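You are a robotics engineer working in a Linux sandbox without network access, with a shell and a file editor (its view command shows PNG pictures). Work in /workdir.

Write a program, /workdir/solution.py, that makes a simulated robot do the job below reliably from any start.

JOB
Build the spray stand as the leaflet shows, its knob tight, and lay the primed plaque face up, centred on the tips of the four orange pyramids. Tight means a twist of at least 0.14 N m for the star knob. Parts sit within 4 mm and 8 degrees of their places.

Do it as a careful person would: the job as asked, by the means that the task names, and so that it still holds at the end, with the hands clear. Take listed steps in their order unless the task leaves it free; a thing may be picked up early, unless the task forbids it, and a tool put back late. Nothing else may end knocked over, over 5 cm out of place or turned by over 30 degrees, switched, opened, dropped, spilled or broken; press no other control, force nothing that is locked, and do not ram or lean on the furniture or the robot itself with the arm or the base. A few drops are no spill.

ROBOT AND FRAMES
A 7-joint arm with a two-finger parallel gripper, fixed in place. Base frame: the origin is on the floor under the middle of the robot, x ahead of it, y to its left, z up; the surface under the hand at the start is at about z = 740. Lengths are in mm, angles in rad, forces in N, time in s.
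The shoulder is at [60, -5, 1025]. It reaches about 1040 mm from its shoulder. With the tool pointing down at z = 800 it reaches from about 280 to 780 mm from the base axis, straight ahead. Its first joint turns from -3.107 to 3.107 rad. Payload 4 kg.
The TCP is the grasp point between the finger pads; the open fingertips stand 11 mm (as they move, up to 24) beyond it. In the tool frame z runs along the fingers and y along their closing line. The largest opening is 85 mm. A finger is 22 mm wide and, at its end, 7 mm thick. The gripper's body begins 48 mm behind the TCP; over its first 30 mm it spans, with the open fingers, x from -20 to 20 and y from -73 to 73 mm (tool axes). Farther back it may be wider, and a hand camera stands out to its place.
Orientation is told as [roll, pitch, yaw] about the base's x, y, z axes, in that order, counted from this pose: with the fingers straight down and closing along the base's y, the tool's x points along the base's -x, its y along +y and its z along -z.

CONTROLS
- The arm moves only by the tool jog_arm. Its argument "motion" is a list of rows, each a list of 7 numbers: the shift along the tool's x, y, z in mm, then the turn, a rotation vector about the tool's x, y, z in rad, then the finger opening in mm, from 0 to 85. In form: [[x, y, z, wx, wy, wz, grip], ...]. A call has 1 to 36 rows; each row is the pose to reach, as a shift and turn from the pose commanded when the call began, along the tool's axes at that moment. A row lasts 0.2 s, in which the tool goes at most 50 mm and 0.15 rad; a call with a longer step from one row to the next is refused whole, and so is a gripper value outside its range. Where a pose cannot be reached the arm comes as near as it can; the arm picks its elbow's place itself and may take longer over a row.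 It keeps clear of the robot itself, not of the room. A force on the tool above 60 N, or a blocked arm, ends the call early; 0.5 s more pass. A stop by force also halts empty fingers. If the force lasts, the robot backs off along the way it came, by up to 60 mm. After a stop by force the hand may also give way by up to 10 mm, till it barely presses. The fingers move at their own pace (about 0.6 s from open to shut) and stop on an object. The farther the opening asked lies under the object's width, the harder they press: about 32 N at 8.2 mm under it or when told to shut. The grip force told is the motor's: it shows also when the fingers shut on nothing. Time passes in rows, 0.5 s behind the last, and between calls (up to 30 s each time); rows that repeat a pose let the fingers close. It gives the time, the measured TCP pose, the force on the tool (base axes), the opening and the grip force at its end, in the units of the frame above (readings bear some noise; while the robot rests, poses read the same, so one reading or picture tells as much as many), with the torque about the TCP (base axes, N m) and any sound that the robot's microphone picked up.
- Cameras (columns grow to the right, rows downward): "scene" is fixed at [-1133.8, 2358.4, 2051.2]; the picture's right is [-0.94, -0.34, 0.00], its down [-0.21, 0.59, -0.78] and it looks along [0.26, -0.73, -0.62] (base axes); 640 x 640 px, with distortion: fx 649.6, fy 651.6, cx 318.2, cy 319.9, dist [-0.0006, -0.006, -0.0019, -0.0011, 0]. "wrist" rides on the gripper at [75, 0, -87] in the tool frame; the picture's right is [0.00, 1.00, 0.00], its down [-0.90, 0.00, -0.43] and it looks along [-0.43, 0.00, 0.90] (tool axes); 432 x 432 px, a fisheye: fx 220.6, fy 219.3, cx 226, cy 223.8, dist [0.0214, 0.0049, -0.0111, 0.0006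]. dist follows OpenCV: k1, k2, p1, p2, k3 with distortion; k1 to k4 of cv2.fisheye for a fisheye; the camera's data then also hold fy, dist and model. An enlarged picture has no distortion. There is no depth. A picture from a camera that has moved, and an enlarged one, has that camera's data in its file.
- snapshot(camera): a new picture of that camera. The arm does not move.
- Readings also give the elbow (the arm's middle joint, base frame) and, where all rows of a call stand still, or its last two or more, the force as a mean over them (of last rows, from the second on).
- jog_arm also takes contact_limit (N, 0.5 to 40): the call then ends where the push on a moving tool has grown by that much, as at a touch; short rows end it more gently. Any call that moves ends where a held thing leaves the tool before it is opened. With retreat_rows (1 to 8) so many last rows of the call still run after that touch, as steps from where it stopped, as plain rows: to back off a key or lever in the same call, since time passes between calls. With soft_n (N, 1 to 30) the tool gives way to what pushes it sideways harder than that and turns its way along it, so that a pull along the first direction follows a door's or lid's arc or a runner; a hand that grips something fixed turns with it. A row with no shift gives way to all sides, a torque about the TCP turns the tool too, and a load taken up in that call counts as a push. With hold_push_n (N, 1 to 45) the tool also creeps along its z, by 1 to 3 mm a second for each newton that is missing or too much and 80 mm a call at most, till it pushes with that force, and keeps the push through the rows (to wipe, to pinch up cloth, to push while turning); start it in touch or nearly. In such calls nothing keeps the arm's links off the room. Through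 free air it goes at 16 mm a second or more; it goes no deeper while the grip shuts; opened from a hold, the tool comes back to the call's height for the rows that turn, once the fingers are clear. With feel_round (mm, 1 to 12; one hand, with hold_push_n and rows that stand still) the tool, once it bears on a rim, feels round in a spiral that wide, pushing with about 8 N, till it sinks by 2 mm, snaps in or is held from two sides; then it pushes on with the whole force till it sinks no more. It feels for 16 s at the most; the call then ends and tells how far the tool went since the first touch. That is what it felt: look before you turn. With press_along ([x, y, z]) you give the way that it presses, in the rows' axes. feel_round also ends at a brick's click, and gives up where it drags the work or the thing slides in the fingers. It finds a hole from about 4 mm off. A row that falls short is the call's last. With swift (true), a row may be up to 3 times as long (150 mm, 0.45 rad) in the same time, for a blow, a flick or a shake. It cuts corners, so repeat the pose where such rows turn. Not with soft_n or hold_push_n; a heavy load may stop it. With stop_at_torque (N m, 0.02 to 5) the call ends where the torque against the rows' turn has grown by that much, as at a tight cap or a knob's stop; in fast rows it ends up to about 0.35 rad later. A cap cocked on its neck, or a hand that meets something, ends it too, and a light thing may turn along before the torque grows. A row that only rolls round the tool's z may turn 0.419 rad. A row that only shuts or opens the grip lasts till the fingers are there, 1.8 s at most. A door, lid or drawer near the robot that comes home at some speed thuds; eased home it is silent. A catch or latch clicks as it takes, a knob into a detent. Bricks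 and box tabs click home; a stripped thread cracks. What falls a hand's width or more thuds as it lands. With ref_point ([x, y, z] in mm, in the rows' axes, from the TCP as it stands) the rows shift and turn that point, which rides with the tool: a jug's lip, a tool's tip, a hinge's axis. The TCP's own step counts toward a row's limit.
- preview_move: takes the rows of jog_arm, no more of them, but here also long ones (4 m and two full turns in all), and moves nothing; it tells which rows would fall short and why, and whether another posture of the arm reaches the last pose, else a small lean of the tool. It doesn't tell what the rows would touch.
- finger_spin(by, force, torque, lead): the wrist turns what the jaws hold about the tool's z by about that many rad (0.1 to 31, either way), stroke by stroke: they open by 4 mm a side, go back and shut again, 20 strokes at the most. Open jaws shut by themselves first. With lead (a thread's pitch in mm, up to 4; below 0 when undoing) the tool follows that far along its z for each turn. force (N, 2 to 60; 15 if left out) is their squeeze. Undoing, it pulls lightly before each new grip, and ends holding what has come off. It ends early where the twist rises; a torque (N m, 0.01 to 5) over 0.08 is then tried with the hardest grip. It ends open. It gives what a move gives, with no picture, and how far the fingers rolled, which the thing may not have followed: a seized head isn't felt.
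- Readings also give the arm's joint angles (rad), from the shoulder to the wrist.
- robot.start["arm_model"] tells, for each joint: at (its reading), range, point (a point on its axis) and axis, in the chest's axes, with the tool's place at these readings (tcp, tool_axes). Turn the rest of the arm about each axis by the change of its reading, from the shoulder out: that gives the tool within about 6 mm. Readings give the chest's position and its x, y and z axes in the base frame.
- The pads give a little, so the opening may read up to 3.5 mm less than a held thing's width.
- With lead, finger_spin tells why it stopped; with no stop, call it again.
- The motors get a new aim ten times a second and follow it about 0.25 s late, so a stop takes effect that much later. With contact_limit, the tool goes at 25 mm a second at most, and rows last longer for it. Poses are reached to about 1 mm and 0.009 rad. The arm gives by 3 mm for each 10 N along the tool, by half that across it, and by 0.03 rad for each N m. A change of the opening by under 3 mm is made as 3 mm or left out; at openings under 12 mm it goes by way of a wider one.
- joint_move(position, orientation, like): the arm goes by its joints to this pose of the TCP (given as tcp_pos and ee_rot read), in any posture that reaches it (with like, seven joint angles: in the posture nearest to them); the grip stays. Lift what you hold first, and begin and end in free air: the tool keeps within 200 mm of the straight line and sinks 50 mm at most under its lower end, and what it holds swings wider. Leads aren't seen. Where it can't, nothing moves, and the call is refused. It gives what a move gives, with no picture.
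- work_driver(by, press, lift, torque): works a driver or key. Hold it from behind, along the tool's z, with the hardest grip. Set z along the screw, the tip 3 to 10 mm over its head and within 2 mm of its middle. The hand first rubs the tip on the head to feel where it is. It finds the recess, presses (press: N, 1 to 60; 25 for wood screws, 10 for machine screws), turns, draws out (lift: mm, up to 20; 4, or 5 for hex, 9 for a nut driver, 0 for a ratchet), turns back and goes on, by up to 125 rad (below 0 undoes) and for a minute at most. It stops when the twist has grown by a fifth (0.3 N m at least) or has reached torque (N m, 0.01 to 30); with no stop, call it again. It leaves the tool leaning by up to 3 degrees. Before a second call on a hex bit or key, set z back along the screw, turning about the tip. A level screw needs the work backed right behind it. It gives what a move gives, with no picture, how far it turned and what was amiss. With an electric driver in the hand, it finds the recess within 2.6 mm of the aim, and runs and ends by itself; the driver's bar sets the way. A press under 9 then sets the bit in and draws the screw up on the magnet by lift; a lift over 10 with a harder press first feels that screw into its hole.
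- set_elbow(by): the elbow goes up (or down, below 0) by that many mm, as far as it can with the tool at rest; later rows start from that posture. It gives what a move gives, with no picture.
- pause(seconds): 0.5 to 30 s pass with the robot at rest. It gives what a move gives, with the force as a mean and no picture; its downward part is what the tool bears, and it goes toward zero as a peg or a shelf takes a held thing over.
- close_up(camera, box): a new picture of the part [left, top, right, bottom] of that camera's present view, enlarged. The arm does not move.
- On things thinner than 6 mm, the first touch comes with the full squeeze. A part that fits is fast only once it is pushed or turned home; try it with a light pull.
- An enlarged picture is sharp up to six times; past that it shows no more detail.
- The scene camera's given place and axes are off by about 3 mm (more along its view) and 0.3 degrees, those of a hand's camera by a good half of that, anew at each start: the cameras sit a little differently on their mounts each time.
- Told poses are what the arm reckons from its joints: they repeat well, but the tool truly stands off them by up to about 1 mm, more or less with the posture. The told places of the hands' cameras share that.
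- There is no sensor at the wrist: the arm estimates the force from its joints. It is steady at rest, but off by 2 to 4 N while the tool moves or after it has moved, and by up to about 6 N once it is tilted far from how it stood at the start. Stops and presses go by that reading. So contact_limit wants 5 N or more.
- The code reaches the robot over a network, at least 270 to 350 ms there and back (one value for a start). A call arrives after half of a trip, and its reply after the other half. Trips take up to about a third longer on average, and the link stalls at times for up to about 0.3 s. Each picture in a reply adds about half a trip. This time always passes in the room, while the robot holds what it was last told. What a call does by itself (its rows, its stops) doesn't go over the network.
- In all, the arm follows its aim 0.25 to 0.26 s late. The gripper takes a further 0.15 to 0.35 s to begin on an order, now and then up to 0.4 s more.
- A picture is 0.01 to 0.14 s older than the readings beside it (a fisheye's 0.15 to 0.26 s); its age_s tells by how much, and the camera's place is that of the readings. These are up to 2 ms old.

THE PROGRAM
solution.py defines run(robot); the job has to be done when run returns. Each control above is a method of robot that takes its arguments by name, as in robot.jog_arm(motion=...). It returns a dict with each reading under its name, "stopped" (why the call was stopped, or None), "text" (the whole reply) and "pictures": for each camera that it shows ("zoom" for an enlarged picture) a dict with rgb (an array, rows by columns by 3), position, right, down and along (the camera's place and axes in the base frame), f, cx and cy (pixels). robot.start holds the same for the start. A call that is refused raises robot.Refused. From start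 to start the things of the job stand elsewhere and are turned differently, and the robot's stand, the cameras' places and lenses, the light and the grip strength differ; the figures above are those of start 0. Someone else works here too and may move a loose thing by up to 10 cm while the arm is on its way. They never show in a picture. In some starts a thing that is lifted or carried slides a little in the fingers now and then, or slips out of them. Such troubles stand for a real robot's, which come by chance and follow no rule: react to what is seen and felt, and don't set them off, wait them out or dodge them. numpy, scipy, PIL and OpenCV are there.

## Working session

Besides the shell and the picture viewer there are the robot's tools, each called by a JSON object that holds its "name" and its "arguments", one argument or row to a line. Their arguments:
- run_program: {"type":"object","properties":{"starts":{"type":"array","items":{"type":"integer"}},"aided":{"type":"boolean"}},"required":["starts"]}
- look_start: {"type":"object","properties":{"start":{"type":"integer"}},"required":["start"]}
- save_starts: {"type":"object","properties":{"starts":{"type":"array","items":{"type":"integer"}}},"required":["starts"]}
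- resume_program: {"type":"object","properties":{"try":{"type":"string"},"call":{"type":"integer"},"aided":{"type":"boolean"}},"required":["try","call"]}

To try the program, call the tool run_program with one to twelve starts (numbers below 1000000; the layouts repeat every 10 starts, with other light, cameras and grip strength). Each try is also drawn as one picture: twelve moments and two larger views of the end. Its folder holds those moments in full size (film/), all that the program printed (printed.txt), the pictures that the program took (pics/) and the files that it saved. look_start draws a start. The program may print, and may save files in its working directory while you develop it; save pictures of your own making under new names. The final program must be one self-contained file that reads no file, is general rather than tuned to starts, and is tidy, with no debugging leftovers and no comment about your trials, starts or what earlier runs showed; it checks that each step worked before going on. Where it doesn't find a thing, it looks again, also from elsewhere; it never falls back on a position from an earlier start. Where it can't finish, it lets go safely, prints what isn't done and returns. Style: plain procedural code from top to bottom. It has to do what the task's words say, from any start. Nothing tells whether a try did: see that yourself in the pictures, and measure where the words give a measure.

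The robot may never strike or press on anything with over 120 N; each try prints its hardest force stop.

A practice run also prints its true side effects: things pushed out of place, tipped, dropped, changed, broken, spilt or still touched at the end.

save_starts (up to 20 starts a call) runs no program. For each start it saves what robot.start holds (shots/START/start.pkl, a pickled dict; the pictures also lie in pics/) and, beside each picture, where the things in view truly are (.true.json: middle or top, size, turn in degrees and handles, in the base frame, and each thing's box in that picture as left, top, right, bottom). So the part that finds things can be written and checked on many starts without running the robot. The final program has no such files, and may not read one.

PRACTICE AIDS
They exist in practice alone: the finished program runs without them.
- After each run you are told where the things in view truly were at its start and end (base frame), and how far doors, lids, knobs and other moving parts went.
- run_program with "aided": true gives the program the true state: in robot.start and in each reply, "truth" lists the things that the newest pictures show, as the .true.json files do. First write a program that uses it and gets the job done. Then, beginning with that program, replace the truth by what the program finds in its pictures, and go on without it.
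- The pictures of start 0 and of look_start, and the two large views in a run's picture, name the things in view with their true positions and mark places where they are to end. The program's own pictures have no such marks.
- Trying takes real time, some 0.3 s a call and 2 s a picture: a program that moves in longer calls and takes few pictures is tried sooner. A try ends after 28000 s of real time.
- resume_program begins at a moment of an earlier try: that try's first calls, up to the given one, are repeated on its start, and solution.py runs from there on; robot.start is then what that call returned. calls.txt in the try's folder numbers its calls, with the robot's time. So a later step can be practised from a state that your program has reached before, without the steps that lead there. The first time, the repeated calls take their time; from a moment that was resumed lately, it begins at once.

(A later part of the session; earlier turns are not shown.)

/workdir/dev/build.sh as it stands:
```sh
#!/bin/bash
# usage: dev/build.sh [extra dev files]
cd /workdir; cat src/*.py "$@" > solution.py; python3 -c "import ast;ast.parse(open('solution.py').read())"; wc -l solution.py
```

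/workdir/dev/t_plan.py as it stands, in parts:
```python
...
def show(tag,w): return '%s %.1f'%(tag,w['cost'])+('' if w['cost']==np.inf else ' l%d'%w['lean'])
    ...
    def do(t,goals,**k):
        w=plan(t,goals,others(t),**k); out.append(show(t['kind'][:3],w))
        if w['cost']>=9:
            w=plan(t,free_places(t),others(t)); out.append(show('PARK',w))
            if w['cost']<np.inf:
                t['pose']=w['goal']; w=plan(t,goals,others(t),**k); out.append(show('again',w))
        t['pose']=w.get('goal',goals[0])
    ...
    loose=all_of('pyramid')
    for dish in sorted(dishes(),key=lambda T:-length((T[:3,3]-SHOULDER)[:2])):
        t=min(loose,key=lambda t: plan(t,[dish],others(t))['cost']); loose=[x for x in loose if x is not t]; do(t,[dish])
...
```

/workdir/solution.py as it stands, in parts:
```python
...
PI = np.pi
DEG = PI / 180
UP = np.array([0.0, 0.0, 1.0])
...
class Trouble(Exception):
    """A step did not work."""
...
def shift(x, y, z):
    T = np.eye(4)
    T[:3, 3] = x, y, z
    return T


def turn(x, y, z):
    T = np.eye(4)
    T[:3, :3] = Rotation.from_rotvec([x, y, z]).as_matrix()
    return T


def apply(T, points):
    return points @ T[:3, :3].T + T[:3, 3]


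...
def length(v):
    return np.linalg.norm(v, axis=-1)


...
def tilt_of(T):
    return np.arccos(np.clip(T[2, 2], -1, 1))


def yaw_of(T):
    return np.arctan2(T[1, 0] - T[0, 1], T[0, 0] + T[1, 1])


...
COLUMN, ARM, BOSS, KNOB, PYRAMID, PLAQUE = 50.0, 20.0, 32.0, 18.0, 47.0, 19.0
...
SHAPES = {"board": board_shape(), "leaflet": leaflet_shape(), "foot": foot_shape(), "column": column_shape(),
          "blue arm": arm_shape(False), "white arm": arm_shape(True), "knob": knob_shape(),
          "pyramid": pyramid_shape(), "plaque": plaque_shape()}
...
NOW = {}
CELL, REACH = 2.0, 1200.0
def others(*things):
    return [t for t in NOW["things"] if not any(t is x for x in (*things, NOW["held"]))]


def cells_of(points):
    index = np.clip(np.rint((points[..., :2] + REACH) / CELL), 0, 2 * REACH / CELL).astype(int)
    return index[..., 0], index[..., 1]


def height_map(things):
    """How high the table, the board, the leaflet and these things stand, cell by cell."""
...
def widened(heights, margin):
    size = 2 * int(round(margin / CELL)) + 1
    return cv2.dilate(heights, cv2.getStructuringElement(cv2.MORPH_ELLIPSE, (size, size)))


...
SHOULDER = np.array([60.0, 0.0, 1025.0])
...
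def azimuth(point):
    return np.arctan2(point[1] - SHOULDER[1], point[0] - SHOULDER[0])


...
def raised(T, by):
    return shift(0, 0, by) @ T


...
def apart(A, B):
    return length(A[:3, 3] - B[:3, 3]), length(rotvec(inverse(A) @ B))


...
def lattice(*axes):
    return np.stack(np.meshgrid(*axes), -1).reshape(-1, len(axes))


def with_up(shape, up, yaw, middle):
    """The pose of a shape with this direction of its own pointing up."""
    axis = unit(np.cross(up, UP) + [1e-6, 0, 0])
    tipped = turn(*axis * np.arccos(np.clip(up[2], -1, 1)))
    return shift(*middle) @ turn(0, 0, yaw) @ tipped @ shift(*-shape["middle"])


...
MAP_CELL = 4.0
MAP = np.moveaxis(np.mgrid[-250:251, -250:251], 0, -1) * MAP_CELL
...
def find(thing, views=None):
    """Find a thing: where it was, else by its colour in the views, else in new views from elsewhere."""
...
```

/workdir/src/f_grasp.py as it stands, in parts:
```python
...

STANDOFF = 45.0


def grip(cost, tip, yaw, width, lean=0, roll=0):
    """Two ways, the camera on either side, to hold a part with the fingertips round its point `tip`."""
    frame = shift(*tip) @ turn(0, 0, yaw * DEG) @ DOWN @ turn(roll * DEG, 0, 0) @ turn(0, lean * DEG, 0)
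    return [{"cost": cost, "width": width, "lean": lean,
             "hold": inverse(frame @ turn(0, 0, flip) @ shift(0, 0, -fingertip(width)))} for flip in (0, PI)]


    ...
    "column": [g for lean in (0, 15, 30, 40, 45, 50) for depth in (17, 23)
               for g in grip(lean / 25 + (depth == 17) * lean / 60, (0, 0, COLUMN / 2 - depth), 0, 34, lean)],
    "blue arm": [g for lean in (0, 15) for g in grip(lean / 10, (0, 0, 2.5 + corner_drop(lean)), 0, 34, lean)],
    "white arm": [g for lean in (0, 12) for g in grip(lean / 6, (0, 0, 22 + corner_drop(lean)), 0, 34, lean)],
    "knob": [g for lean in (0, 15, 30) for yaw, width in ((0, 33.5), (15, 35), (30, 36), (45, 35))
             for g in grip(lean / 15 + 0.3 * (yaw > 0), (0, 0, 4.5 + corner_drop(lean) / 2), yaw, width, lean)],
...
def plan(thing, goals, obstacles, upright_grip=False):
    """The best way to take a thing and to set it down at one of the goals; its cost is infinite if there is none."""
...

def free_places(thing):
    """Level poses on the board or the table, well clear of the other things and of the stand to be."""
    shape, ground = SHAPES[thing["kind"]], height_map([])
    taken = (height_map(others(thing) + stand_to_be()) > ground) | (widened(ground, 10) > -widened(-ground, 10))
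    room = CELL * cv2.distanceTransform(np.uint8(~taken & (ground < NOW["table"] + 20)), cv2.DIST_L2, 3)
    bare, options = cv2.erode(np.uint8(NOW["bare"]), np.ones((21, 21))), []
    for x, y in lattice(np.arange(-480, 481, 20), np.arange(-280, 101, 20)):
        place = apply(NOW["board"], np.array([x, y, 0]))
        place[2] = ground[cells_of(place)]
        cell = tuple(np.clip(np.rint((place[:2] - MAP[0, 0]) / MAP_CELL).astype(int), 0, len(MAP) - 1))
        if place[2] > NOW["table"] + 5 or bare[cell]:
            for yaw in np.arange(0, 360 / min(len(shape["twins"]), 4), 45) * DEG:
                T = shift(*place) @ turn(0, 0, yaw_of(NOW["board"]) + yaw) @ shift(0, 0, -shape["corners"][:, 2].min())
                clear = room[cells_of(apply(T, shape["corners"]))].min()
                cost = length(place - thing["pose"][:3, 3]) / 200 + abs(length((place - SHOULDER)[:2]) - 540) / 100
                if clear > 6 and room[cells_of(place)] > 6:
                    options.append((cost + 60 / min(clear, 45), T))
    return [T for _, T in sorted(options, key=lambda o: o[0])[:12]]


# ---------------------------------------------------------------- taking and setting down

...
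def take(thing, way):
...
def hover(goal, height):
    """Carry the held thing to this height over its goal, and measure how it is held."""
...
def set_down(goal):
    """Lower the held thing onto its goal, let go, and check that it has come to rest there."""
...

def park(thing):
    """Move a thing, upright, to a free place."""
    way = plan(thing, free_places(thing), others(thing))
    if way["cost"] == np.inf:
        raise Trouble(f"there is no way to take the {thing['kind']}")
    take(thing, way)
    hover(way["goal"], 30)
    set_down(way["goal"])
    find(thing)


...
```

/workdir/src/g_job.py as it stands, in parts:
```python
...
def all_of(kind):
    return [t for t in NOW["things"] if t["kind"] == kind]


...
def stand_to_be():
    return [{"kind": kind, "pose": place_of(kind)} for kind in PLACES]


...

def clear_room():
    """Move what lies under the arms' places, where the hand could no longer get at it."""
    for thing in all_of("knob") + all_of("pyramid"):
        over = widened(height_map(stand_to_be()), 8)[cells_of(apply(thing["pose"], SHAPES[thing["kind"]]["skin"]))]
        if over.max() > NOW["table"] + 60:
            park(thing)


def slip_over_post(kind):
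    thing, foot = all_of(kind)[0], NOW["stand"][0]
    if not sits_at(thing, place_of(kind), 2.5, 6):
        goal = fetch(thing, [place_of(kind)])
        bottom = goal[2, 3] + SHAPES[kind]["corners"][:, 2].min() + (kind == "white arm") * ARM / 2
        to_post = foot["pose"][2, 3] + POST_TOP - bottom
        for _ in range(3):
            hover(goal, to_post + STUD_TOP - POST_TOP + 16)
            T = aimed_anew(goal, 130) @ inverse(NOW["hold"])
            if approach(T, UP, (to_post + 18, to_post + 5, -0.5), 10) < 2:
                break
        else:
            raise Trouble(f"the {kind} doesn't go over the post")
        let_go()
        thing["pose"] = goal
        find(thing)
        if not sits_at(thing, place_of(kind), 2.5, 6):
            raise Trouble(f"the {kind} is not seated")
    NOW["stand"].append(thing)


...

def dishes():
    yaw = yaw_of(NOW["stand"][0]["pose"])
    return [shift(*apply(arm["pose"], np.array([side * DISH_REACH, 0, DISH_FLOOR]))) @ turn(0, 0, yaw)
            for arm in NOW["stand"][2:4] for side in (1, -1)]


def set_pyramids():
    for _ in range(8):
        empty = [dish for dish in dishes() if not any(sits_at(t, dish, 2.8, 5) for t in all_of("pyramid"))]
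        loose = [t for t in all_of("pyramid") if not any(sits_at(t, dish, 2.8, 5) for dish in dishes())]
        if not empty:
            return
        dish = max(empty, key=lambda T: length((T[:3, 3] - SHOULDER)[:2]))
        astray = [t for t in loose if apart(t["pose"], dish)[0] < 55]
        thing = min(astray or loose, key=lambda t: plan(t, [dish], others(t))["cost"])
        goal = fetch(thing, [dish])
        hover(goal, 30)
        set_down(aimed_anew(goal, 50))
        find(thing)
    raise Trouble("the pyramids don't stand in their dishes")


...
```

```bash
cd /workdir; python3 - <<'E'
s=open('src/f_grasp.py').read()
s=s.replace('''(0, 0, COLUMN / 2 - depth), 0, 34, lean)],''','''(0, 0, COLUMN / 2 - depth), 0, 34, lean)]
    + grip(2, (-8, 0, 0), 0, 34, 90),''')
a=s.index('def free_places'); b=s.index('# ---------------------------------------------------------------- taking')
s=s[:a]+'''def free_places(thing, up=UP):
    """Poses with this side up on the board or the table, well clear of the other things and of the stand to be.

    A thing on its side is laid across the line of sight, where the hand can lean either way to stand it up.
    """
    shape, ground = SHAPES[thing["kind"]], height_map([])
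    taken = (height_map(others(thing) + stand_to_be()) > ground) | (widened(ground, 10) > -widened(-ground, 10))
    room = CELL * cv2.distanceTransform(np.uint8(~taken & (ground < NOW["table"] + 20)), cv2.DIST_L2, 3)
    bare, options = cv2.erode(np.uint8(NOW["bare"]), np.ones((21, 21))), []
    rest = with_up(shape, np.array(up), 0, np.zeros(3))
    rest = raised(rest, -apply(rest, shape["corners"])[:, 2].min())
    for x, y in lattice(np.arange(-480, 481, 20), np.arange(-280, 101, 20)):
        place = apply(NOW["board"], np.array([x, y, 0]))
        place[2] = ground[cells_of(place)]
        cell = tuple(np.clip(np.rint((place[:2] - MAP[0, 0]) / MAP_CELL).astype(int), 0, len(MAP) - 1))
        if room[cells_of(place)] < 15 or not (place[2] > NOW["table"] + 5 or bare[cell]):
            continue
        if up[2] == 1:
            yaws = yaw_of(NOW["board"]) + np.arange(0, 360 / min(len(shape["twins"]), 4), 45) * DEG
        else:
            yaws = azimuth(place) - np.arctan2(rest[1, 2], rest[0, 2]) + np.array([1, -1]) * PI / 2
        for yaw in yaws:
            T = shift(*place) @ turn(0, 0, yaw) @ rest
            clear = room[cells_of(apply(T, shape["corners"]))].min()
            cost = length(place - thing["pose"][:3, 3]) / 200 + abs(length((place - SHOULDER)[:2]) - 540) / 100
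            if clear > 6:
                options.append((cost + 60 / min(clear, 45), T))
    return [T for _, T in sorted(options, key=lambda o: o[0])[:12]]


'''+s[b:]
a=s.index('def park(')
s=s[:a]+'''def park(thing, up=UP):
    """Move a thing to a free place, with this side up. False if there is no way to."""
    way = plan(thing, free_places(thing, up), others(thing))
    if way["cost"] == np.inf:
        return False
    take(thing, way)
    hover(way["goal"], 30)
    set_down(way["goal"])
    find(thing)
    return True


def make_way(thing):
    """Make a thing easier to take: stand it up in a free place, else turn it on its side, else move a neighbour."""
    if park(thing) or (thing["kind"] in SIDES and tilt_of(thing["pose"]) > 1 and park(thing, SIDES[thing["kind"]])):
        return
    for other in sorted(others(thing, *NOW["stand"]), key=lambda t: apart(t["pose"], thing["pose"])[0])[:3]:
        if park(other):
            return
    raise Trouble(f"there is no way to take the {thing['kind']}")


def fetch(thing, goals, upright_grip=False):
    """Take a thing so that it can be set down at one of the goals, which is returned."""
    for _ in range(4):
        way = plan(thing, goals, others(thing), upright_grip)
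        if way["cost"] < HARDEST:
            take(thing, way)
            return way["goal"]
        make_way(thing)
    raise Trouble(f"there is no way to bring the {thing['kind']} to its place")
'''
s=s.replace('''STANDOFF = 45.0
''','''STANDOFF, HARDEST = 45.0, 9.0
# What points up when a small part lies on its side.
SIDES = {"column": (1, 0, 0), "knob": (0, 1, 0), "pyramid": (0.94, 0, -0.34)}
''')
s=s.replace('''    "knob": [g for lean in (0, 15, 30) for yaw, width in ((0, 33.5), (15, 35), (30, 36), (45, 35))''','''    "knob": [g for lean in (0, 15, 30) for yaw, width in ((0, 33), (15, 34.5), (30, 36), (45, 34.5))''')
open('src/f_grasp.py','w').write(s)
s=open('src/g_job.py').read()
a=s.index('def clear_room'); b=s.index('def slip_over_post')
s=s[:a]+'''def clear_room():
    """Move what lies where the hand could no longer get at it once the arms are on."""
    for thing in all_of("knob") + all_of("pyramid"):
        over = widened(height_map(stand_to_be()), 8)[cells_of(apply(thing["pose"], SHAPES[thing["kind"]]["skin"]))]
        mounted = {t["kind"]: t for t in stand_to_be()}
        tips = [{"kind": "pyramid", "pose": dish} for dish in dishes(mounted["blue arm"], mounted["white arm"])]
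        later = others(thing, *all_of("blue arm"), *all_of("white arm")) + stand_to_be() + tips
        if over.max() > NOW["table"] + 60 or plan(thing, free_places(thing), later)["cost"] > HARDEST / 2:
            park(thing)


'''+s[b:]
s=s.replace('''def dishes():
    yaw''','''def dishes(*arms):
    yaw''').replace('for arm in NOW["stand"][2:4] for side','for arm in arms for side')
s=s.replace('''def set_pyramids():
    for _ in range(8):
        empty = [dish for dish in dishes() if''','''def set_pyramids():
    for _ in range(8):
        places = dishes(*NOW["stand"][2:4])
        empty = [dish for dish in places if''').replace("for dish in dishes())]","for dish in places)]")
open('src/g_job.py','w').write(s)
s=open('dev/t_plan.py').read()
s=s.replace("sorted(dishes(),","sorted(dishes(*NOW['stand'][2:4]),").replace("""            if w['cost']<np.inf:""","""            if w['cost']==np.inf and t['kind'] in SIDES: w=plan(t,free_places(t,SIDES[t['kind']]),others(t)); out.append(show('SIDE',w))
            if w['cost']<np.inf:""")
open('dev/t_plan.py','w').write(s)
E
python3 dev/t_plan.py; dev/build.sh dev/trace.py; cp solution.py /tmp/sol_v1.py
```

```text
20 col 1.2 l0 | park 2.2 l-15[-160,20,0] | blu 1.2 l0 | whi 1.2 l0 | kno 0.0 l0 | pyr 1.6 l0 | pyr 2.4 l0 | pyr 3.1 l0 | pyr 3.3 l0 | pla 1.2 l15 2s
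21 col 1.2 l0 | park 0.7 l0[160,-60,0] | park 0.3 l0[380,-260,-15] | blu 1.2 l0 | whi 1.2 l0 | kno 0.3 l0 | pyr 1.5 l0 | pyr 1.6 l0 | pyr 1.7 l0 | pyr 2.4 l0 | pla 1.2 l15 2s
22 col 4.8 l50 | park 0.6 l0[160,-60,0] | blu 1.2 l0 | whi 1.2 l0 | kno 0.0 l0 | pyr 1.5 l0 | pyr 1.6 l0 | pyr 1.5 l0 | pyr 1.6 l0 | pla 1.3 l15 2s
23 col 1.2 l0 | park 0.3 l0[180,-80,0] | blu 1.2 l0 | whi 1.2 l0 | kno inf | PARK 3.0 l15 | again 0.0 l0 | pyr 1.5 l0 | pyr 1.6 l0 | pyr 1.9 l0 | pyr 2.5 l0 | pla 1.2 l15 2s
24 col 1.2 l0 | park 0.3 l0[160,-60,0] | blu 1.2 l0 | whi 1.2 l0 | kno inf | PARK 2.5 l15 | again 0.0 l0 | pyr 1.5 l0 | pyr 2.0 l0 | pyr 1.5 l0 | pyr 2.4 l0 | pla 2.8 l30 2s
25 col 3.9 l40 | park 0.3 l0[160,-60,0] | blu 1.2 l0 | whi 1.4 l0 | kno inf | PARK 3.8 l30 | again 0.0 l0 | pyr 1.8 l0 | pyr 2.1 l0 | pyr 2.5 l0 | pyr 3.5 l0 | pla 1.0 l0 2s
26 col 1.2 l0 | park 0.3 l0[-160,20,0] | blu 1.2 l0 | whi 1.2 l0 | kno inf | PARK 2.8 l15 | again 0.0 l0 | pyr 1.5 l0 | pyr 1.5 l0 | pyr 1.6 l0 | pyr 2.1 l0 | pla 1.2 l15 2s
27 col inf | PARK inf | SIDE 2.0 l90 | again 3.7 l40 | park 0.3 l0[-160,20,0] | park 2.1 l0[160,-80,0] | blu 1.2 l0 | whi 1.2 l0 | kno 1.5 l0 | pyr 1.5 l0 | pyr 1.5 l0 | pyr 1.5 l0 | pyr inf | PARK 2.9 l-15 | again 1.7 l0 | pla 1.3 l15 2s
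28 col 1.2 l0 | park 0.3 l0[160,-240,-15] | blu 1.3 l0 | whi 1.4 l0 | kno inf | PARK 1.1 l15 | again 0.3 l0 | pyr 0.7 l0 | pyr 2.6 l0 | pyr 1.5 l0 | pyr 1.7 l0 | pla 2.8 l30 2s
29 col 1.2 l0 | park 0.3 l0[-460,-240,-15] | park 0.3 l0[160,-80,0] | blu 1.2 l0 | whi 1.1 l0 | kno inf | PARK 2.6 l15 | again 0.0 l0 | pyr 0.7 l0 | pyr 3.2 l15 | pyr 1.5 l0 | pyr 2.2 l0 | pla 2.7 l15 2s
1473 solution.py
```

```bash
cd /workdir && ls && wc -l src/*.py && cat dev/build.sh && cat src/a_shapes.py src/b_motion.py
```

```text
dev
pics
runs
shots
solution.py
src
start0
  321 src/a_shapes.py
  189 src/b_motion.py
  129 src/c_sight.py
  184 src/d_fit.py
  177 src/e_survey.py
  224 src/f_grasp.py
  177 src/g_job.py
 1401 total
#!/bin/bash
# usage: dev/build.sh [extra dev files]
cd /workdir; cat src/*.py "$@" > solution.py; python3 -c "import ast;ast.parse(open('solution.py').read())"; wc -l solution.py
"""Build the spray stand as its leaflet shows and lay the primed plaque on it.

The parts are found with the hand's camera: by colour from high up, then by
fitting their edges to two enlarged pictures. Every part is measured again in
the fingers before it is set down, and once more where it ends.
Lengths are in mm, angles in rad, poses are 4 x 4 matrices in the base frame.
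"""
import cv2
import numpy as np
from scipy.spatial import ConvexHull, cKDTree
from scipy.spatial.transform import Rotation

PI = np.pi
DEG = PI / 180
UP = np.array([0.0, 0.0, 1.0])
RANDOM = np.random.default_rng(1)


class Trouble(Exception):
    """A step did not work."""


# ---------------------------------------------------------------- poses

def shift(x, y, z):
    T = np.eye(4)
    T[:3, 3] = x, y, z
    return T


def turn(x, y, z):
    T = np.eye(4)
    T[:3, :3] = Rotation.from_rotvec([x, y, z]).as_matrix()
    return T


def apply(T, points):
    return points @ T[:3, :3].T + T[:3, 3]


def inverse(T):
    back = np.eye(4)
    back[:3, :3] = T[:3, :3].T
    back[:3, 3] = -T[:3, :3].T @ T[:3, 3]
    return back


def rotvec(T):
    return Rotation.from_matrix(T[:3, :3]).as_rotvec()


def length(v):
    return np.linalg.norm(v, axis=-1)


def unit(v):
    return v / (length(v)[..., None] + 1e-12)


def tilt_of(T):
    return np.arccos(np.clip(T[2, 2], -1, 1))


def yaw_of(T):
    return np.arctan2(T[1, 0] - T[0, 1], T[0, 0] + T[1, 1])


def level(T):
    return shift(*T[:3, 3]) @ turn(0, 0, yaw_of(T))


def wrap(angle):
    return (angle + PI) % (2 * PI) - PI


DOWN = turn(PI, 0, 0)


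# ---------------------------------------------------------------- shapes
# A shape has convex solids (for what hides what), points on its skin (for
# keeping clear) and points on its edges (for fitting it to pictures). An edge
# row holds: place, direction, the normals of both faces, and 1 if the edge is
# a rounded one that shows only as an outline.

def circle(radius, count=48, x=0.0, y=0.0):
    a = np.arange(count) * 2 * PI / count
    return np.stack([x + radius * np.cos(a), y + radius * np.sin(a)], 1)


def rectangle(x, y, radius=0.0):
    signs = np.array([[1, 1], [-1, 1], [-1, -1], [1, -1]])
    if not radius:
        return signs * np.array([x, y]) / 2
    a = (np.arange(4)[:, None] + np.linspace(0, 1, 4)) * PI / 2
    arcs = radius * np.stack([np.cos(a), np.sin(a)], 2)
    return (signs[:, None] * (np.array([x, y]) / 2 - radius) + arcs).reshape(-1, 2)


def at_height(outline, z):
    return np.column_stack([outline, np.full(len(outline), z)])


def prism(outline, low, high):
    return np.vstack([at_height(outline, low), at_height(outline, high)])


def block(x0, x1, y0, y1, z0, z1):
    return prism(np.array([[x0, y0], [x1, y0], [x1, y1], [x0, y1]], float), z0, z1)


def edge(a, b, face1, face2, step, rounded=0):
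    a, b = np.asarray(a, float), np.asarray(b, float)
    count = max(1, int(round(length(b - a) / step)))
    along = (np.arange(count)[:, None] + 0.5) / count
    rest = np.hstack([unit(b - a), face1, face2, rounded])
    return np.hstack([a + along * (b - a), np.tile(rest, (count, 1))])


def side_normals(outline):
    d = unit(np.roll(outline, -1, 0) - outline)
    return np.column_stack([d[:, 1], -d[:, 0], np.zeros(len(d))])


def rim(outline, z, up, step, hole=False):
    """The edge round a face that looks up (1) or down (-1), or round a hole in it."""
    points, sides = at_height(outline, z), side_normals(outline)
    return np.vstack([edge(a, b, up * UP, up * UP if hole else side, step)
                      for a, b, side in zip(points, np.roll(points, -1, 0), sides)])


def uprights(outline, low, high, step, rounded=1):
    sides = side_normals(outline)
    return np.vstack([edge([*p, low], [*p, high], n1, n2, step, rounded)
                      for p, n1, n2 in zip(outline, np.roll(sides, 1, 0), sides)])


def moved_edges(T, edges):
    turned = [edges[:, i:i + 3] @ T[:3, :3].T for i in (3, 6, 9)]
    return np.hstack([apply(T, edges[:, :3]), *turned, edges[:, 12:]])


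def skin_of(hull, step):
    rows = []
    for corners, plane in zip(hull.points[hull.simplices], hull.equations):
        sides = length(np.roll(corners, 1, 0) - np.roll(corners, -1, 0))
        a, b, c = np.roll(corners, -np.argmin(sides), 0)
        for s in np.linspace(0, 1, int(sides.max() / step) + 2):
            across = np.linspace(0, 1, int(s * sides.min() / step) + 2)[:, None]
            points = a + s * (b - a + across * (c - b))
            rows.append(np.hstack([points, np.tile(plane[:3], (len(points), 1))]))
    return np.vstack(rows)


def make_shape(solids, edges=(), folds=1, step=3.0):
    hulls = [ConvexHull(corners) for corners in solids]
    skin = np.vstack([skin_of(hull, step) for hull in hulls])
    skin = skin[np.unique(np.floor(skin[:, :3] / step), axis=0, return_index=True)[1]]
    corners = np.vstack(solids)
    middle = np.average([s.mean(0) for s in solids], 0, [h.volume for h in hulls])
    return {"solids": [np.unique(h.equations.round(4), axis=0) for h in hulls],
            "skin": skin[:, :3], "normals": skin[:, 3:], "corners": corners,
            "middle": middle, "radius": length(corners - middle).max(),
            "edges": np.vstack(edges) if len(edges) else None,
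            "twins": [turn(0, 0, 2 * PI * k / folds) for k in range(folds)]}


BOARD = np.array([840.0, 320.0, 15.0])
PLATE, POST_TOP, STUD_TOP = 10.0, 90.5, 105.0
COLUMN, ARM, BOSS, KNOB, PYRAMID, PLAQUE = 50.0, 20.0, 32.0, 18.0, 47.0, 19.0
DISH_REACH, DISH_FLOOR, WINDOW, PITCH = 80.0, 15.0, 29.3, 1.25


def board_shape():
    outline = rectangle(*BOARD[:2])
    return make_shape([prism(outline, -BOARD[2], 0)], [rim(outline, 0, 1, 12)], 2, 40)


def foot_shape():
    plate = rectangle(128.6, 128.6, 2)
    slant = turn(0, 0, PI / 4)[:2, :2]
    post, top = rectangle(16, 16) @ slant, rectangle(14.4, 14.4) @ slant
    return make_shape(
        [prism(plate, 0, PLATE), prism(post, PLATE, POST_TOP), prism(circle(3.6, 8), POST_TOP, STUD_TOP)],
        [rim(plate, PLATE, 1, 4), rim(top, POST_TOP, 1, 1.2, True), rim(circle(3, 20), STUD_TOP, 1, 1, True),
         uprights(post, 30, POST_TOP - 3, 4)], 4)


def column_shape():
    outline, hole, half = rectangle(34, 34, 3), rectangle(17.6, 17.6), COLUMN / 2
    edges = [uprights(outline, -half, half, 3)]
    for up in (1, -1):
        edges += [rim(outline, up * half, up, 2.5), rim(hole, up * half, up, 2.5, True)]
    shape = make_shape([prism(outline, -half, half)], edges, 4)
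    shape["twins"] += [twin @ DOWN for twin in shape["twins"]]
    return shape


def arm_shape(boss):
    outer, neck = 42.5, 17.0
    a = np.linspace(-1, 1, 44) * (PI - np.arcsin(neck / outer))
    end = np.stack([DISH_REACH + outer * np.cos(a), outer * np.sin(a)], 1)
    outline = np.vstack([end, -end])
    top, bottom = rim(outline, ARM, 1, 3), rim(outline, 0, -1, 5)
    edges = [e[np.abs(e[:, 0]) > 19] for e in (top, bottom)]
    solids = []
    for s in (1, -1):
        edges.append(rim(circle(38.25, 48, s * DISH_REACH), ARM, 1, 3, True))
        solids += [prism(circle(outer, 20, s * DISH_REACH), 0, DISH_FLOOR),
                   block(s * 18, s * 42, -neck, neck, 0, ARM)]
    if boss:
        square = rectangle(34, 34, 3)
        solids.append(prism(square, ARM / 2, BOSS))
        edges += [rim(square, BOSS, 1, 2), rim(rectangle(17.6, 17.6), BOSS, 1, 2, True)]
    else:
        solids.append(block(-18, 18, -neck, neck, 0, ARM / 2))
        edges.append(rim(rectangle(17.8, 17.8), ARM / 2, 1, 2, True))
        edges += [edge([x, -neck, ARM], [x, neck, ARM], UP, UP, 2) for x in (-18, 18)]
    shape = make_shape(solids, edges, 2)
    shape["skin"] = np.vstack([shape["skin"], top[:, :3]])
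    shape["normals"] = np.vstack([shape["normals"], top[:, 6:9]])
    return shape


def knob_shape():
    lobes = circle(1) * (16.5 + 1.45 * np.cos(np.arange(48) * PI / 4))[:, None]
    shoulder = rim(lobes, 16.8, 1, 3)[length(lobes) > 17.4]
    shoulder[:, 12] = 1
    return make_shape([prism(circle(16.3, 18), 5, KNOB), prism(circle(11.5, 12), 0, 5)],
                      [rim(circle(16.1, 36), KNOB, 1, 3, True), rim(lobes, 4.8, -1, 3), shoulder,
                       uprights(lobes, 6, 15, 3), rim(circle(11.5, 24), 0, -1, 4),
                       rim(circle(4.2, 12), 0, -1, 3, True)], 6)


def pyramid_shape():
    """Three legs with a ring at each foot; one ridge runs along x. The faces are cut out in arches."""
    thirds = [turn(0, 0, 2 * PI * k / 3) for k in range(3)]
    toe = at_height(np.array([[28.37, -4.95], [29.85, -1.66], [29.85, 1.66], [28.37, 4.95]]), 1.0)
    peak = at_height(np.array([[1.08, -0.51], [1.28, -0.2], [1.28, 0.2], [1.08, 0.51]]), 47.18)
    base, tip = (np.vstack([apply(T, corners) for T in thirds]) for corners in (toe, peak))
    faces = unit(np.cross(np.roll(base, -1, 0) - base, tip - base))
    edges = [edge(b + 0.08 * (t - b), t, n1, n2, 2.2, 1)
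             for b, t, n1, n2 in zip(base, tip, np.roll(faces, 1, 0), faces)]
    s = np.linspace(-1, 1, 25)
    arch = np.column_stack([-13.55 - 5.04 * s ** 2 + 1.68 * s ** 4, 21 * s, 15.98 - 12.42 * s ** 2 + 0.45 * s ** 4])
    ring = circle(4.02, 18, 31.59, -5.81)
    leg = [edge(a, b, faces[7], faces[7], 4) for a, b in zip(arch, arch[1:])]
    leg += [rim(ring, 2, 1, 2, True)[(ring[:, 1] < -3.5) | (ring[:, 0] > 34)],
            rim(circle(1.5, 6, 31.59, -5.81), 2, 1, 2, True),
            edge([33.1, -1.5, 2], [33.1, 1.3, 2], UP, UP, 1.4), edge([32.8, 1.6, 2], [30.4, 1.6, 2], UP, UP, 1.2)]
    edges += [moved_edges(T, np.vstack(leg)) for T in thirds]
    shape = make_shape([np.vstack([base, tip])] + [apply(T, prism(ring[::3], 0, 1.5)) for T in thirds], edges, 3)
    shape["middle"] = np.array([0, 0, 20.0])
    return shape


def plaque_shape():
    outline = rectangle(146, 178)
    quarter = np.array([[39.65, 0], [39.3, 9], [38.5, 17], [36.4, 23], [32.6, 25.2], [26, 26.1], [13, 27.1]])
    half = np.vstack([quarter, [[0, 27.4]], quarter[:0:-1] * [-1, 1]])
    window = np.vstack([half, -half]) + [0, WINDOW]
    solids = [block(-73, 73, -89, 2, 0, PLAQUE), block(-73, 73, 56.6, 89, 0, PLAQUE),
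              block(-73, -39.6, 2, 56.6, 0, PLAQUE), block(39.6, 73, 2, 56.6, 0, PLAQUE)]
    shape = make_shape(solids, [rim(outline, PLAQUE, 1, 4), rim(outline, 0, -1, 8),
                                rim(window, PLAQUE, 1, 2.5, True)])
    shape["middle"] = np.array([0, 0, PLAQUE / 2])
    return shape


def joined_shape(things):
    """These things as one shape, in the frame of the first."""
    parts = [(SHAPES[t["kind"]], inverse(things[0]["pose"]) @ t["pose"]) for t in things]
    skin = np.vstack([apply(T, shape["skin"]) for shape, T in parts])
    return {"solids": [planes @ inverse(T) for shape, T in parts for planes in shape["solids"]], "skin": skin,
            "edges": np.vstack([moved_edges(T, shape["edges"]) for shape, T in parts]),
            "middle": skin.mean(0), "radius": length(skin - skin.mean(0)).max(), "twins": [np.eye(4)]}


def leaflet_shape():
    """The room that the leaflet and its rest take up behind the board."""
    return make_shape([np.vstack([block(-250, 250, 0, 260, 0, 15), block(-250, 250, 160, 260, 15, 275)])], step=60)


def open_hand_outline():
    """Edges of the pads and the palm of the wide open hand, as its own camera sees them."""
    lines = np.array([[11.28, 47.57, 6.87, 11.22, 42.28, 6.83], [6.75, 42.44, 10.26, -5.58, 42.42, 10.19],
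                      [-11.22, 42.88, 3.84, -11.29, 42.86, -24.57], [11.49, 48.71, 4.96, 11.39, 48.8, -0.95],
                      [-10.63, 45.55, -26.76, -10.62, 42.46, -26.74], [8.54, 15.14, -47.81, 8.54, 7.64, -47.81],
                      [8.15, 6.71, -47.96, 4.86, 0.07, -47.9]]).reshape(-1, 2, 3)
    front = np.array([1.0, 0.0, 0.0])
    edges = [edge(a, b, front, front, length(b - a) / 10) for a, b in np.vstack([lines, lines * [1, -1, 1]])]
    return {"edges": np.vstack(edges), "solids": [], "middle": np.zeros(3), "radius": 1, "twins": [np.eye(4)]}


SHAPES = {"board": board_shape(), "leaflet": leaflet_shape(), "foot": foot_shape(), "column": column_shape(),
          "blue arm": arm_shape(False), "white arm": arm_shape(True), "knob": knob_shape(),
          "pyramid": pyramid_shape(), "plaque": plaque_shape()}
HANDS = {}


def fingertip(gap):
    """How far the fingertips stand beyond the TCP at this opening."""
    return 11 + np.sqrt(57.15 ** 2 - (gap / 2 - 5.2) ** 2) - np.sqrt(57.15 ** 2 - 37.3 ** 2)


def hand_shape(gap):
    """The gripper and the wrist with all that stands out from them, in the tool frame."""
    gap = int(round(gap))
    if gap not in HANDS:
        y, z = gap / 2, fingertip(gap)
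        side = [block(-11, 11, y, y + 7, z - 38, z), block(-8, 8, y + 6, y + 14, z - 42, z - 4),
                np.vstack([block(-18, 18, y + 1, y + 13, z - 52, z - 39), block(-20, 20, 6, 20, -84, -76)]),
                np.vstack([block(-14, 14, y + 6, y + 31, z - 52, z - 37),
                           block(-14, 14, 20, 0.55 * y + 50, z - 100, z - 88)])]
        body = [block(-18, 18, -30, 30, -92, -60), block(-12, 12, -20, 20, -60, -48),
                prism(circle(40, 12), -160, -88), block(-60, -25, -18, 18, -114, -73)]
        shape = make_shape(side + [s * [1, -1, 1] for s in side] + body, step=5.0)
        rear = make_shape([block(45, 100, -14, 14, -116, -76), block(30, 72, -47, 47, -152, -122),
                           prism(circle(50, 12), -340, -160)], step=12.0)
        shape["skin"] = np.vstack([shape["skin"], side[0], side[0] * [1, -1, 1], rear["skin"], rear["corners"]])
        HANDS[gap] = shape
    return HANDS[gap]


# ---------------------------------------------------------------- room
# NOW holds the robot, its last reply, the pose and opening last commanded, the
# things as last seen and the thing in the hand with its pose in the tool frame.

NOW = {}
CELL, REACH = 2.0, 1200.0


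def others(*things):
    return [t for t in NOW["things"] if not any(t is x for x in (*things, NOW["held"]))]


def cells_of(points):
    index = np.clip(np.rint((points[..., :2] + REACH) / CELL), 0, 2 * REACH / CELL).astype(int)
    return index[..., 0], index[..., 1]


def height_map(things):
    """How high the table, the board, the leaflet and these things stand, cell by cell."""
    heights = np.full((int(2 * REACH / CELL) + 1,) * 2, NOW["table"], np.float32)
    for thing in NOW["fixtures"] + things:
        shape, T = SHAPES[thing["kind"]], thing["pose"]
        skin = apply(T, shape["skin"])
        np.maximum.at(heights, cells_of(skin), skin[:, 2])
        i, j = cells_of(apply(T, shape["corners"]))
        patch = np.s_[i.min():i.max() + 1, j.min():j.max() + 1]
        grid = np.moveaxis(np.mgrid[patch], 0, -1) * CELL - REACH
        for planes in shape["solids"]:
            planes = planes @ inverse(T)
            rise = np.where(np.abs(planes[:, 2]) < 1e-4, 1e-4, planes[:, 2])
            z = -(grid @ planes[:, :2].T + planes[:, 3]) / rise
            top, bottom = z[..., rise > 0].min(-1), z[..., rise < 0].max(-1)
            heights[patch] = np.maximum(heights[patch], np.where(top >= bottom, top, 0))
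    return heights


def widened(heights, margin):
    size = 2 * int(round(margin / CELL)) + 1
    return cv2.dilate(heights, cv2.getStructuringElement(cv2.MORPH_ELLIPSE, (size, size)))


def headroom(heights, T, points):
    """How far the lowest of these points, placed by T, stays above what is under it."""
    placed = apply(T, points)
    return (placed[:, 2] - heights[cells_of(placed)]).min()


def carried_points():
    points = hand_shape(NOW["reply"]["finger_gap"])["skin"]
    if NOW["held"]:
        return np.vstack([points, apply(NOW["hold"], SHAPES[NOW["held"]["kind"]]["skin"][::3])])
    return np.vstack([points, hand_shape(NOW["gap"])["skin"]])


# ---------------------------------------------------------------- moving

SHOULDER = np.array([60.0, 0.0, 1025.0])
UPPER_ARM, FOREARM, HAND = 420.8, 314.3, 309.4
UPRIGHT = np.diag([-1.0, 1.0, -1.0])


def joints_for(T):
    """The joint angles for a pose, with the elbow straight up."""
    wrist = T[:3, 3] - HAND * T[:3, 2] - SHOULDER
    q1 = np.arctan2(wrist[1], wrist[0])
    q4 = np.arccos(np.clip((wrist @ wrist - UPPER_ARM ** 2 - FOREARM ** 2) / (2 * UPPER_ARM * FOREARM), -1, 1))
    q2 = np.arctan2(np.hypot(*wrist[:2]), wrist[2]) - np.arctan2(FOREARM * np.sin(q4), UPPER_ARM + FOREARM * np.cos(q4))
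    M = (turn(0, 0, q1) @ turn(0, q2 + q4, 0)).T @ T
    return np.array([q1, q2, 0, q4, -np.arctan2(M[1, 2], M[0, 2]), np.arccos(np.clip(M[2, 2], -1, 1)),
                     wrap(PI - np.arctan2(M[2, 1], -M[2, 0]))])


def strain(T):
    """0 for an easy posture, growing toward the joints' ends; infinite beyond them."""
    _, _, _, q4, q5, q6, q7 = joints_for(T)
    spare = np.array([q4 - 0.42, 2.3 - q4, 1.9 - abs(q5), q6 - 0.3, 1.95 - q6, (2.65 - abs(q7)) / 2])
    return np.inf if spare.min() < 0 else (np.maximum(0, 1 - spare / 0.4) ** 2).sum()


def azimuth(point):
    return np.arctan2(point[1] - SHOULDER[1], point[0] - SHOULDER[0])


def to_polar(T):
    """Azimuth, radius and height of the TCP, then the tool's lean and heading against the radius."""
    a = azimuth(T[:3, 3])
    local = turn(0, 0, -a) @ T @ DOWN
    heading = yaw_of(local)
    return np.array([a, length((T[:3, 3] - SHOULDER)[:2]), T[2, 3],
                     *rotvec(local @ turn(0, 0, -heading))[:2], heading])


def from_polar(a, radius, z, lean_x, lean_y, heading):
    return (shift(*SHOULDER[:2], z) @ turn(0, 0, a) @ shift(radius, 0, 0)
            @ turn(lean_x, lean_y, 0) @ turn(0, 0, heading) @ DOWN)


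def raised(T, by):
    return shift(0, 0, by) @ T


def tool_pose():
    T = shift(*NOW["reply"]["tcp_pos"])
    T[:3, :3] = Rotation.from_euler("xyz", NOW["reply"]["ee_rot"]).as_matrix() @ UPRIGHT
    return T


def apart(A, B):
    return length(A[:3, 3] - B[:3, 3]), length(rotvec(inverse(A) @ B))


def line(A, B, step=40.0):
    distance, angle = apart(A, B)
    count = int(max(distance / step, angle / 0.11)) + 1
    way, swing = B[:3, 3] - A[:3, 3], rotvec(inverse(A) @ B)
    return [shift(*way * s) @ A @ turn(*swing * s) for s in np.arange(1, count + 1) / count]


def check_still_held():
    thing = NOW["held"]
    if thing:
        thing["pose"] = tool_pose() @ NOW["hold"]
        if "left the tool" in str(NOW["reply"]["stopped"]) or NOW["reply"]["finger_gap"] < 12:
            NOW["held"], thing["known"] = None, False
            thing["pose"] = shift(*thing["pose"][:2, 3], NOW["table"] + BOARD[2]) @ turn(0, 0, yaw_of(thing["pose"]))
            raise Trouble(f"the {thing['kind']} slipped out of the fingers")


def jog(poses, gap=None, **options):
    """Run through the poses. Returns why the arm stopped early, or None."""
    if gap is not None:
        NOW["gap"] = gap
    for first in range(0, len(poses), 20):
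        part = poses[first:first + 20]
        steps = [inverse(NOW["aim"]) @ T for T in part]
        rows = [[float(v) for v in (*S[:3, 3], *rotvec(S), NOW["gap"])] for S in steps]
        NOW["reply"] = NOW["robot"].jog_arm(motion=rows, **options)
        stopped = NOW["reply"]["stopped"]
        if not stopped and "hold_push_n" not in options and (np.array(apart(tool_pose(), part[-1])) > (8, 0.05)).any():
            stopped = "it fell short"
        NOW["aim"] = tool_pose() if stopped or "hold_push_n" in options else part[-1]
        check_still_held()
        if stopped:
            return stopped
    return None


def slide(T, step=40.0, **options):
    return jog(line(NOW["aim"], T, step), **options)


def set_gap(gap):
    jog([NOW["aim"]] * 2, gap)


def swing_to(T):
    """Go by the joints, which also brings the arm into its plain posture."""
    angles = Rotation.from_matrix(T[:3, :3] @ UPRIGHT).as_euler("xyz")
    NOW["reply"] = NOW["robot"].joint_move(position=T[:3, 3].tolist(), orientation=angles.tolist(),
                                           like=joints_for(T).tolist())
    NOW["aim"] = tool_pose()


def travel(T, gap=None):
    """Go up as far as needed, across on an arc round the robot, and down to T."""
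    if gap is not None:
        NOW["gap"] = gap
    begin, end = to_polar(NOW["aim"]), to_polar(T)
    distance, _ = apart(NOW["aim"], T)
    count = int(distance / 15 + length((end - begin)[[0, 3, 4, 5]]) / 0.06) + 2
    way = np.linspace(begin, end, count)
    heights, points = widened(height_map(others()), 12), carried_points()
    if distance > 150:
        heights = np.maximum(heights, NOW["table"] + 65)
    way[:, 2] = np.maximum(way[:, 2], max(w[2] + 14 - headroom(heights, from_polar(*w), points) for w in way))
    for w in way:
        while joints_for(from_polar(*w))[3] < 0.36 and w[1] > 400:
            w[1] -= 3
    across, step = [from_polar(*w) for w in way], 25.0 if NOW["held"] else 40.0
    poses = line(NOW["aim"], across[0], step) + [across[0]]
    for here, ahead in zip(across, across[1:]):
        if (np.array(apart(poses[-1], ahead)) > (step, 0.11)).any():
            poses += line(poses[-1], here, step)
    poses += line(poses[-1], across[-1], step) + [across[-1]] + line(across[-1], T, step)
    stopped = jog(poses)
    if stopped:
        raise Trouble(f"the arm stopped on its way: {stopped}")
```

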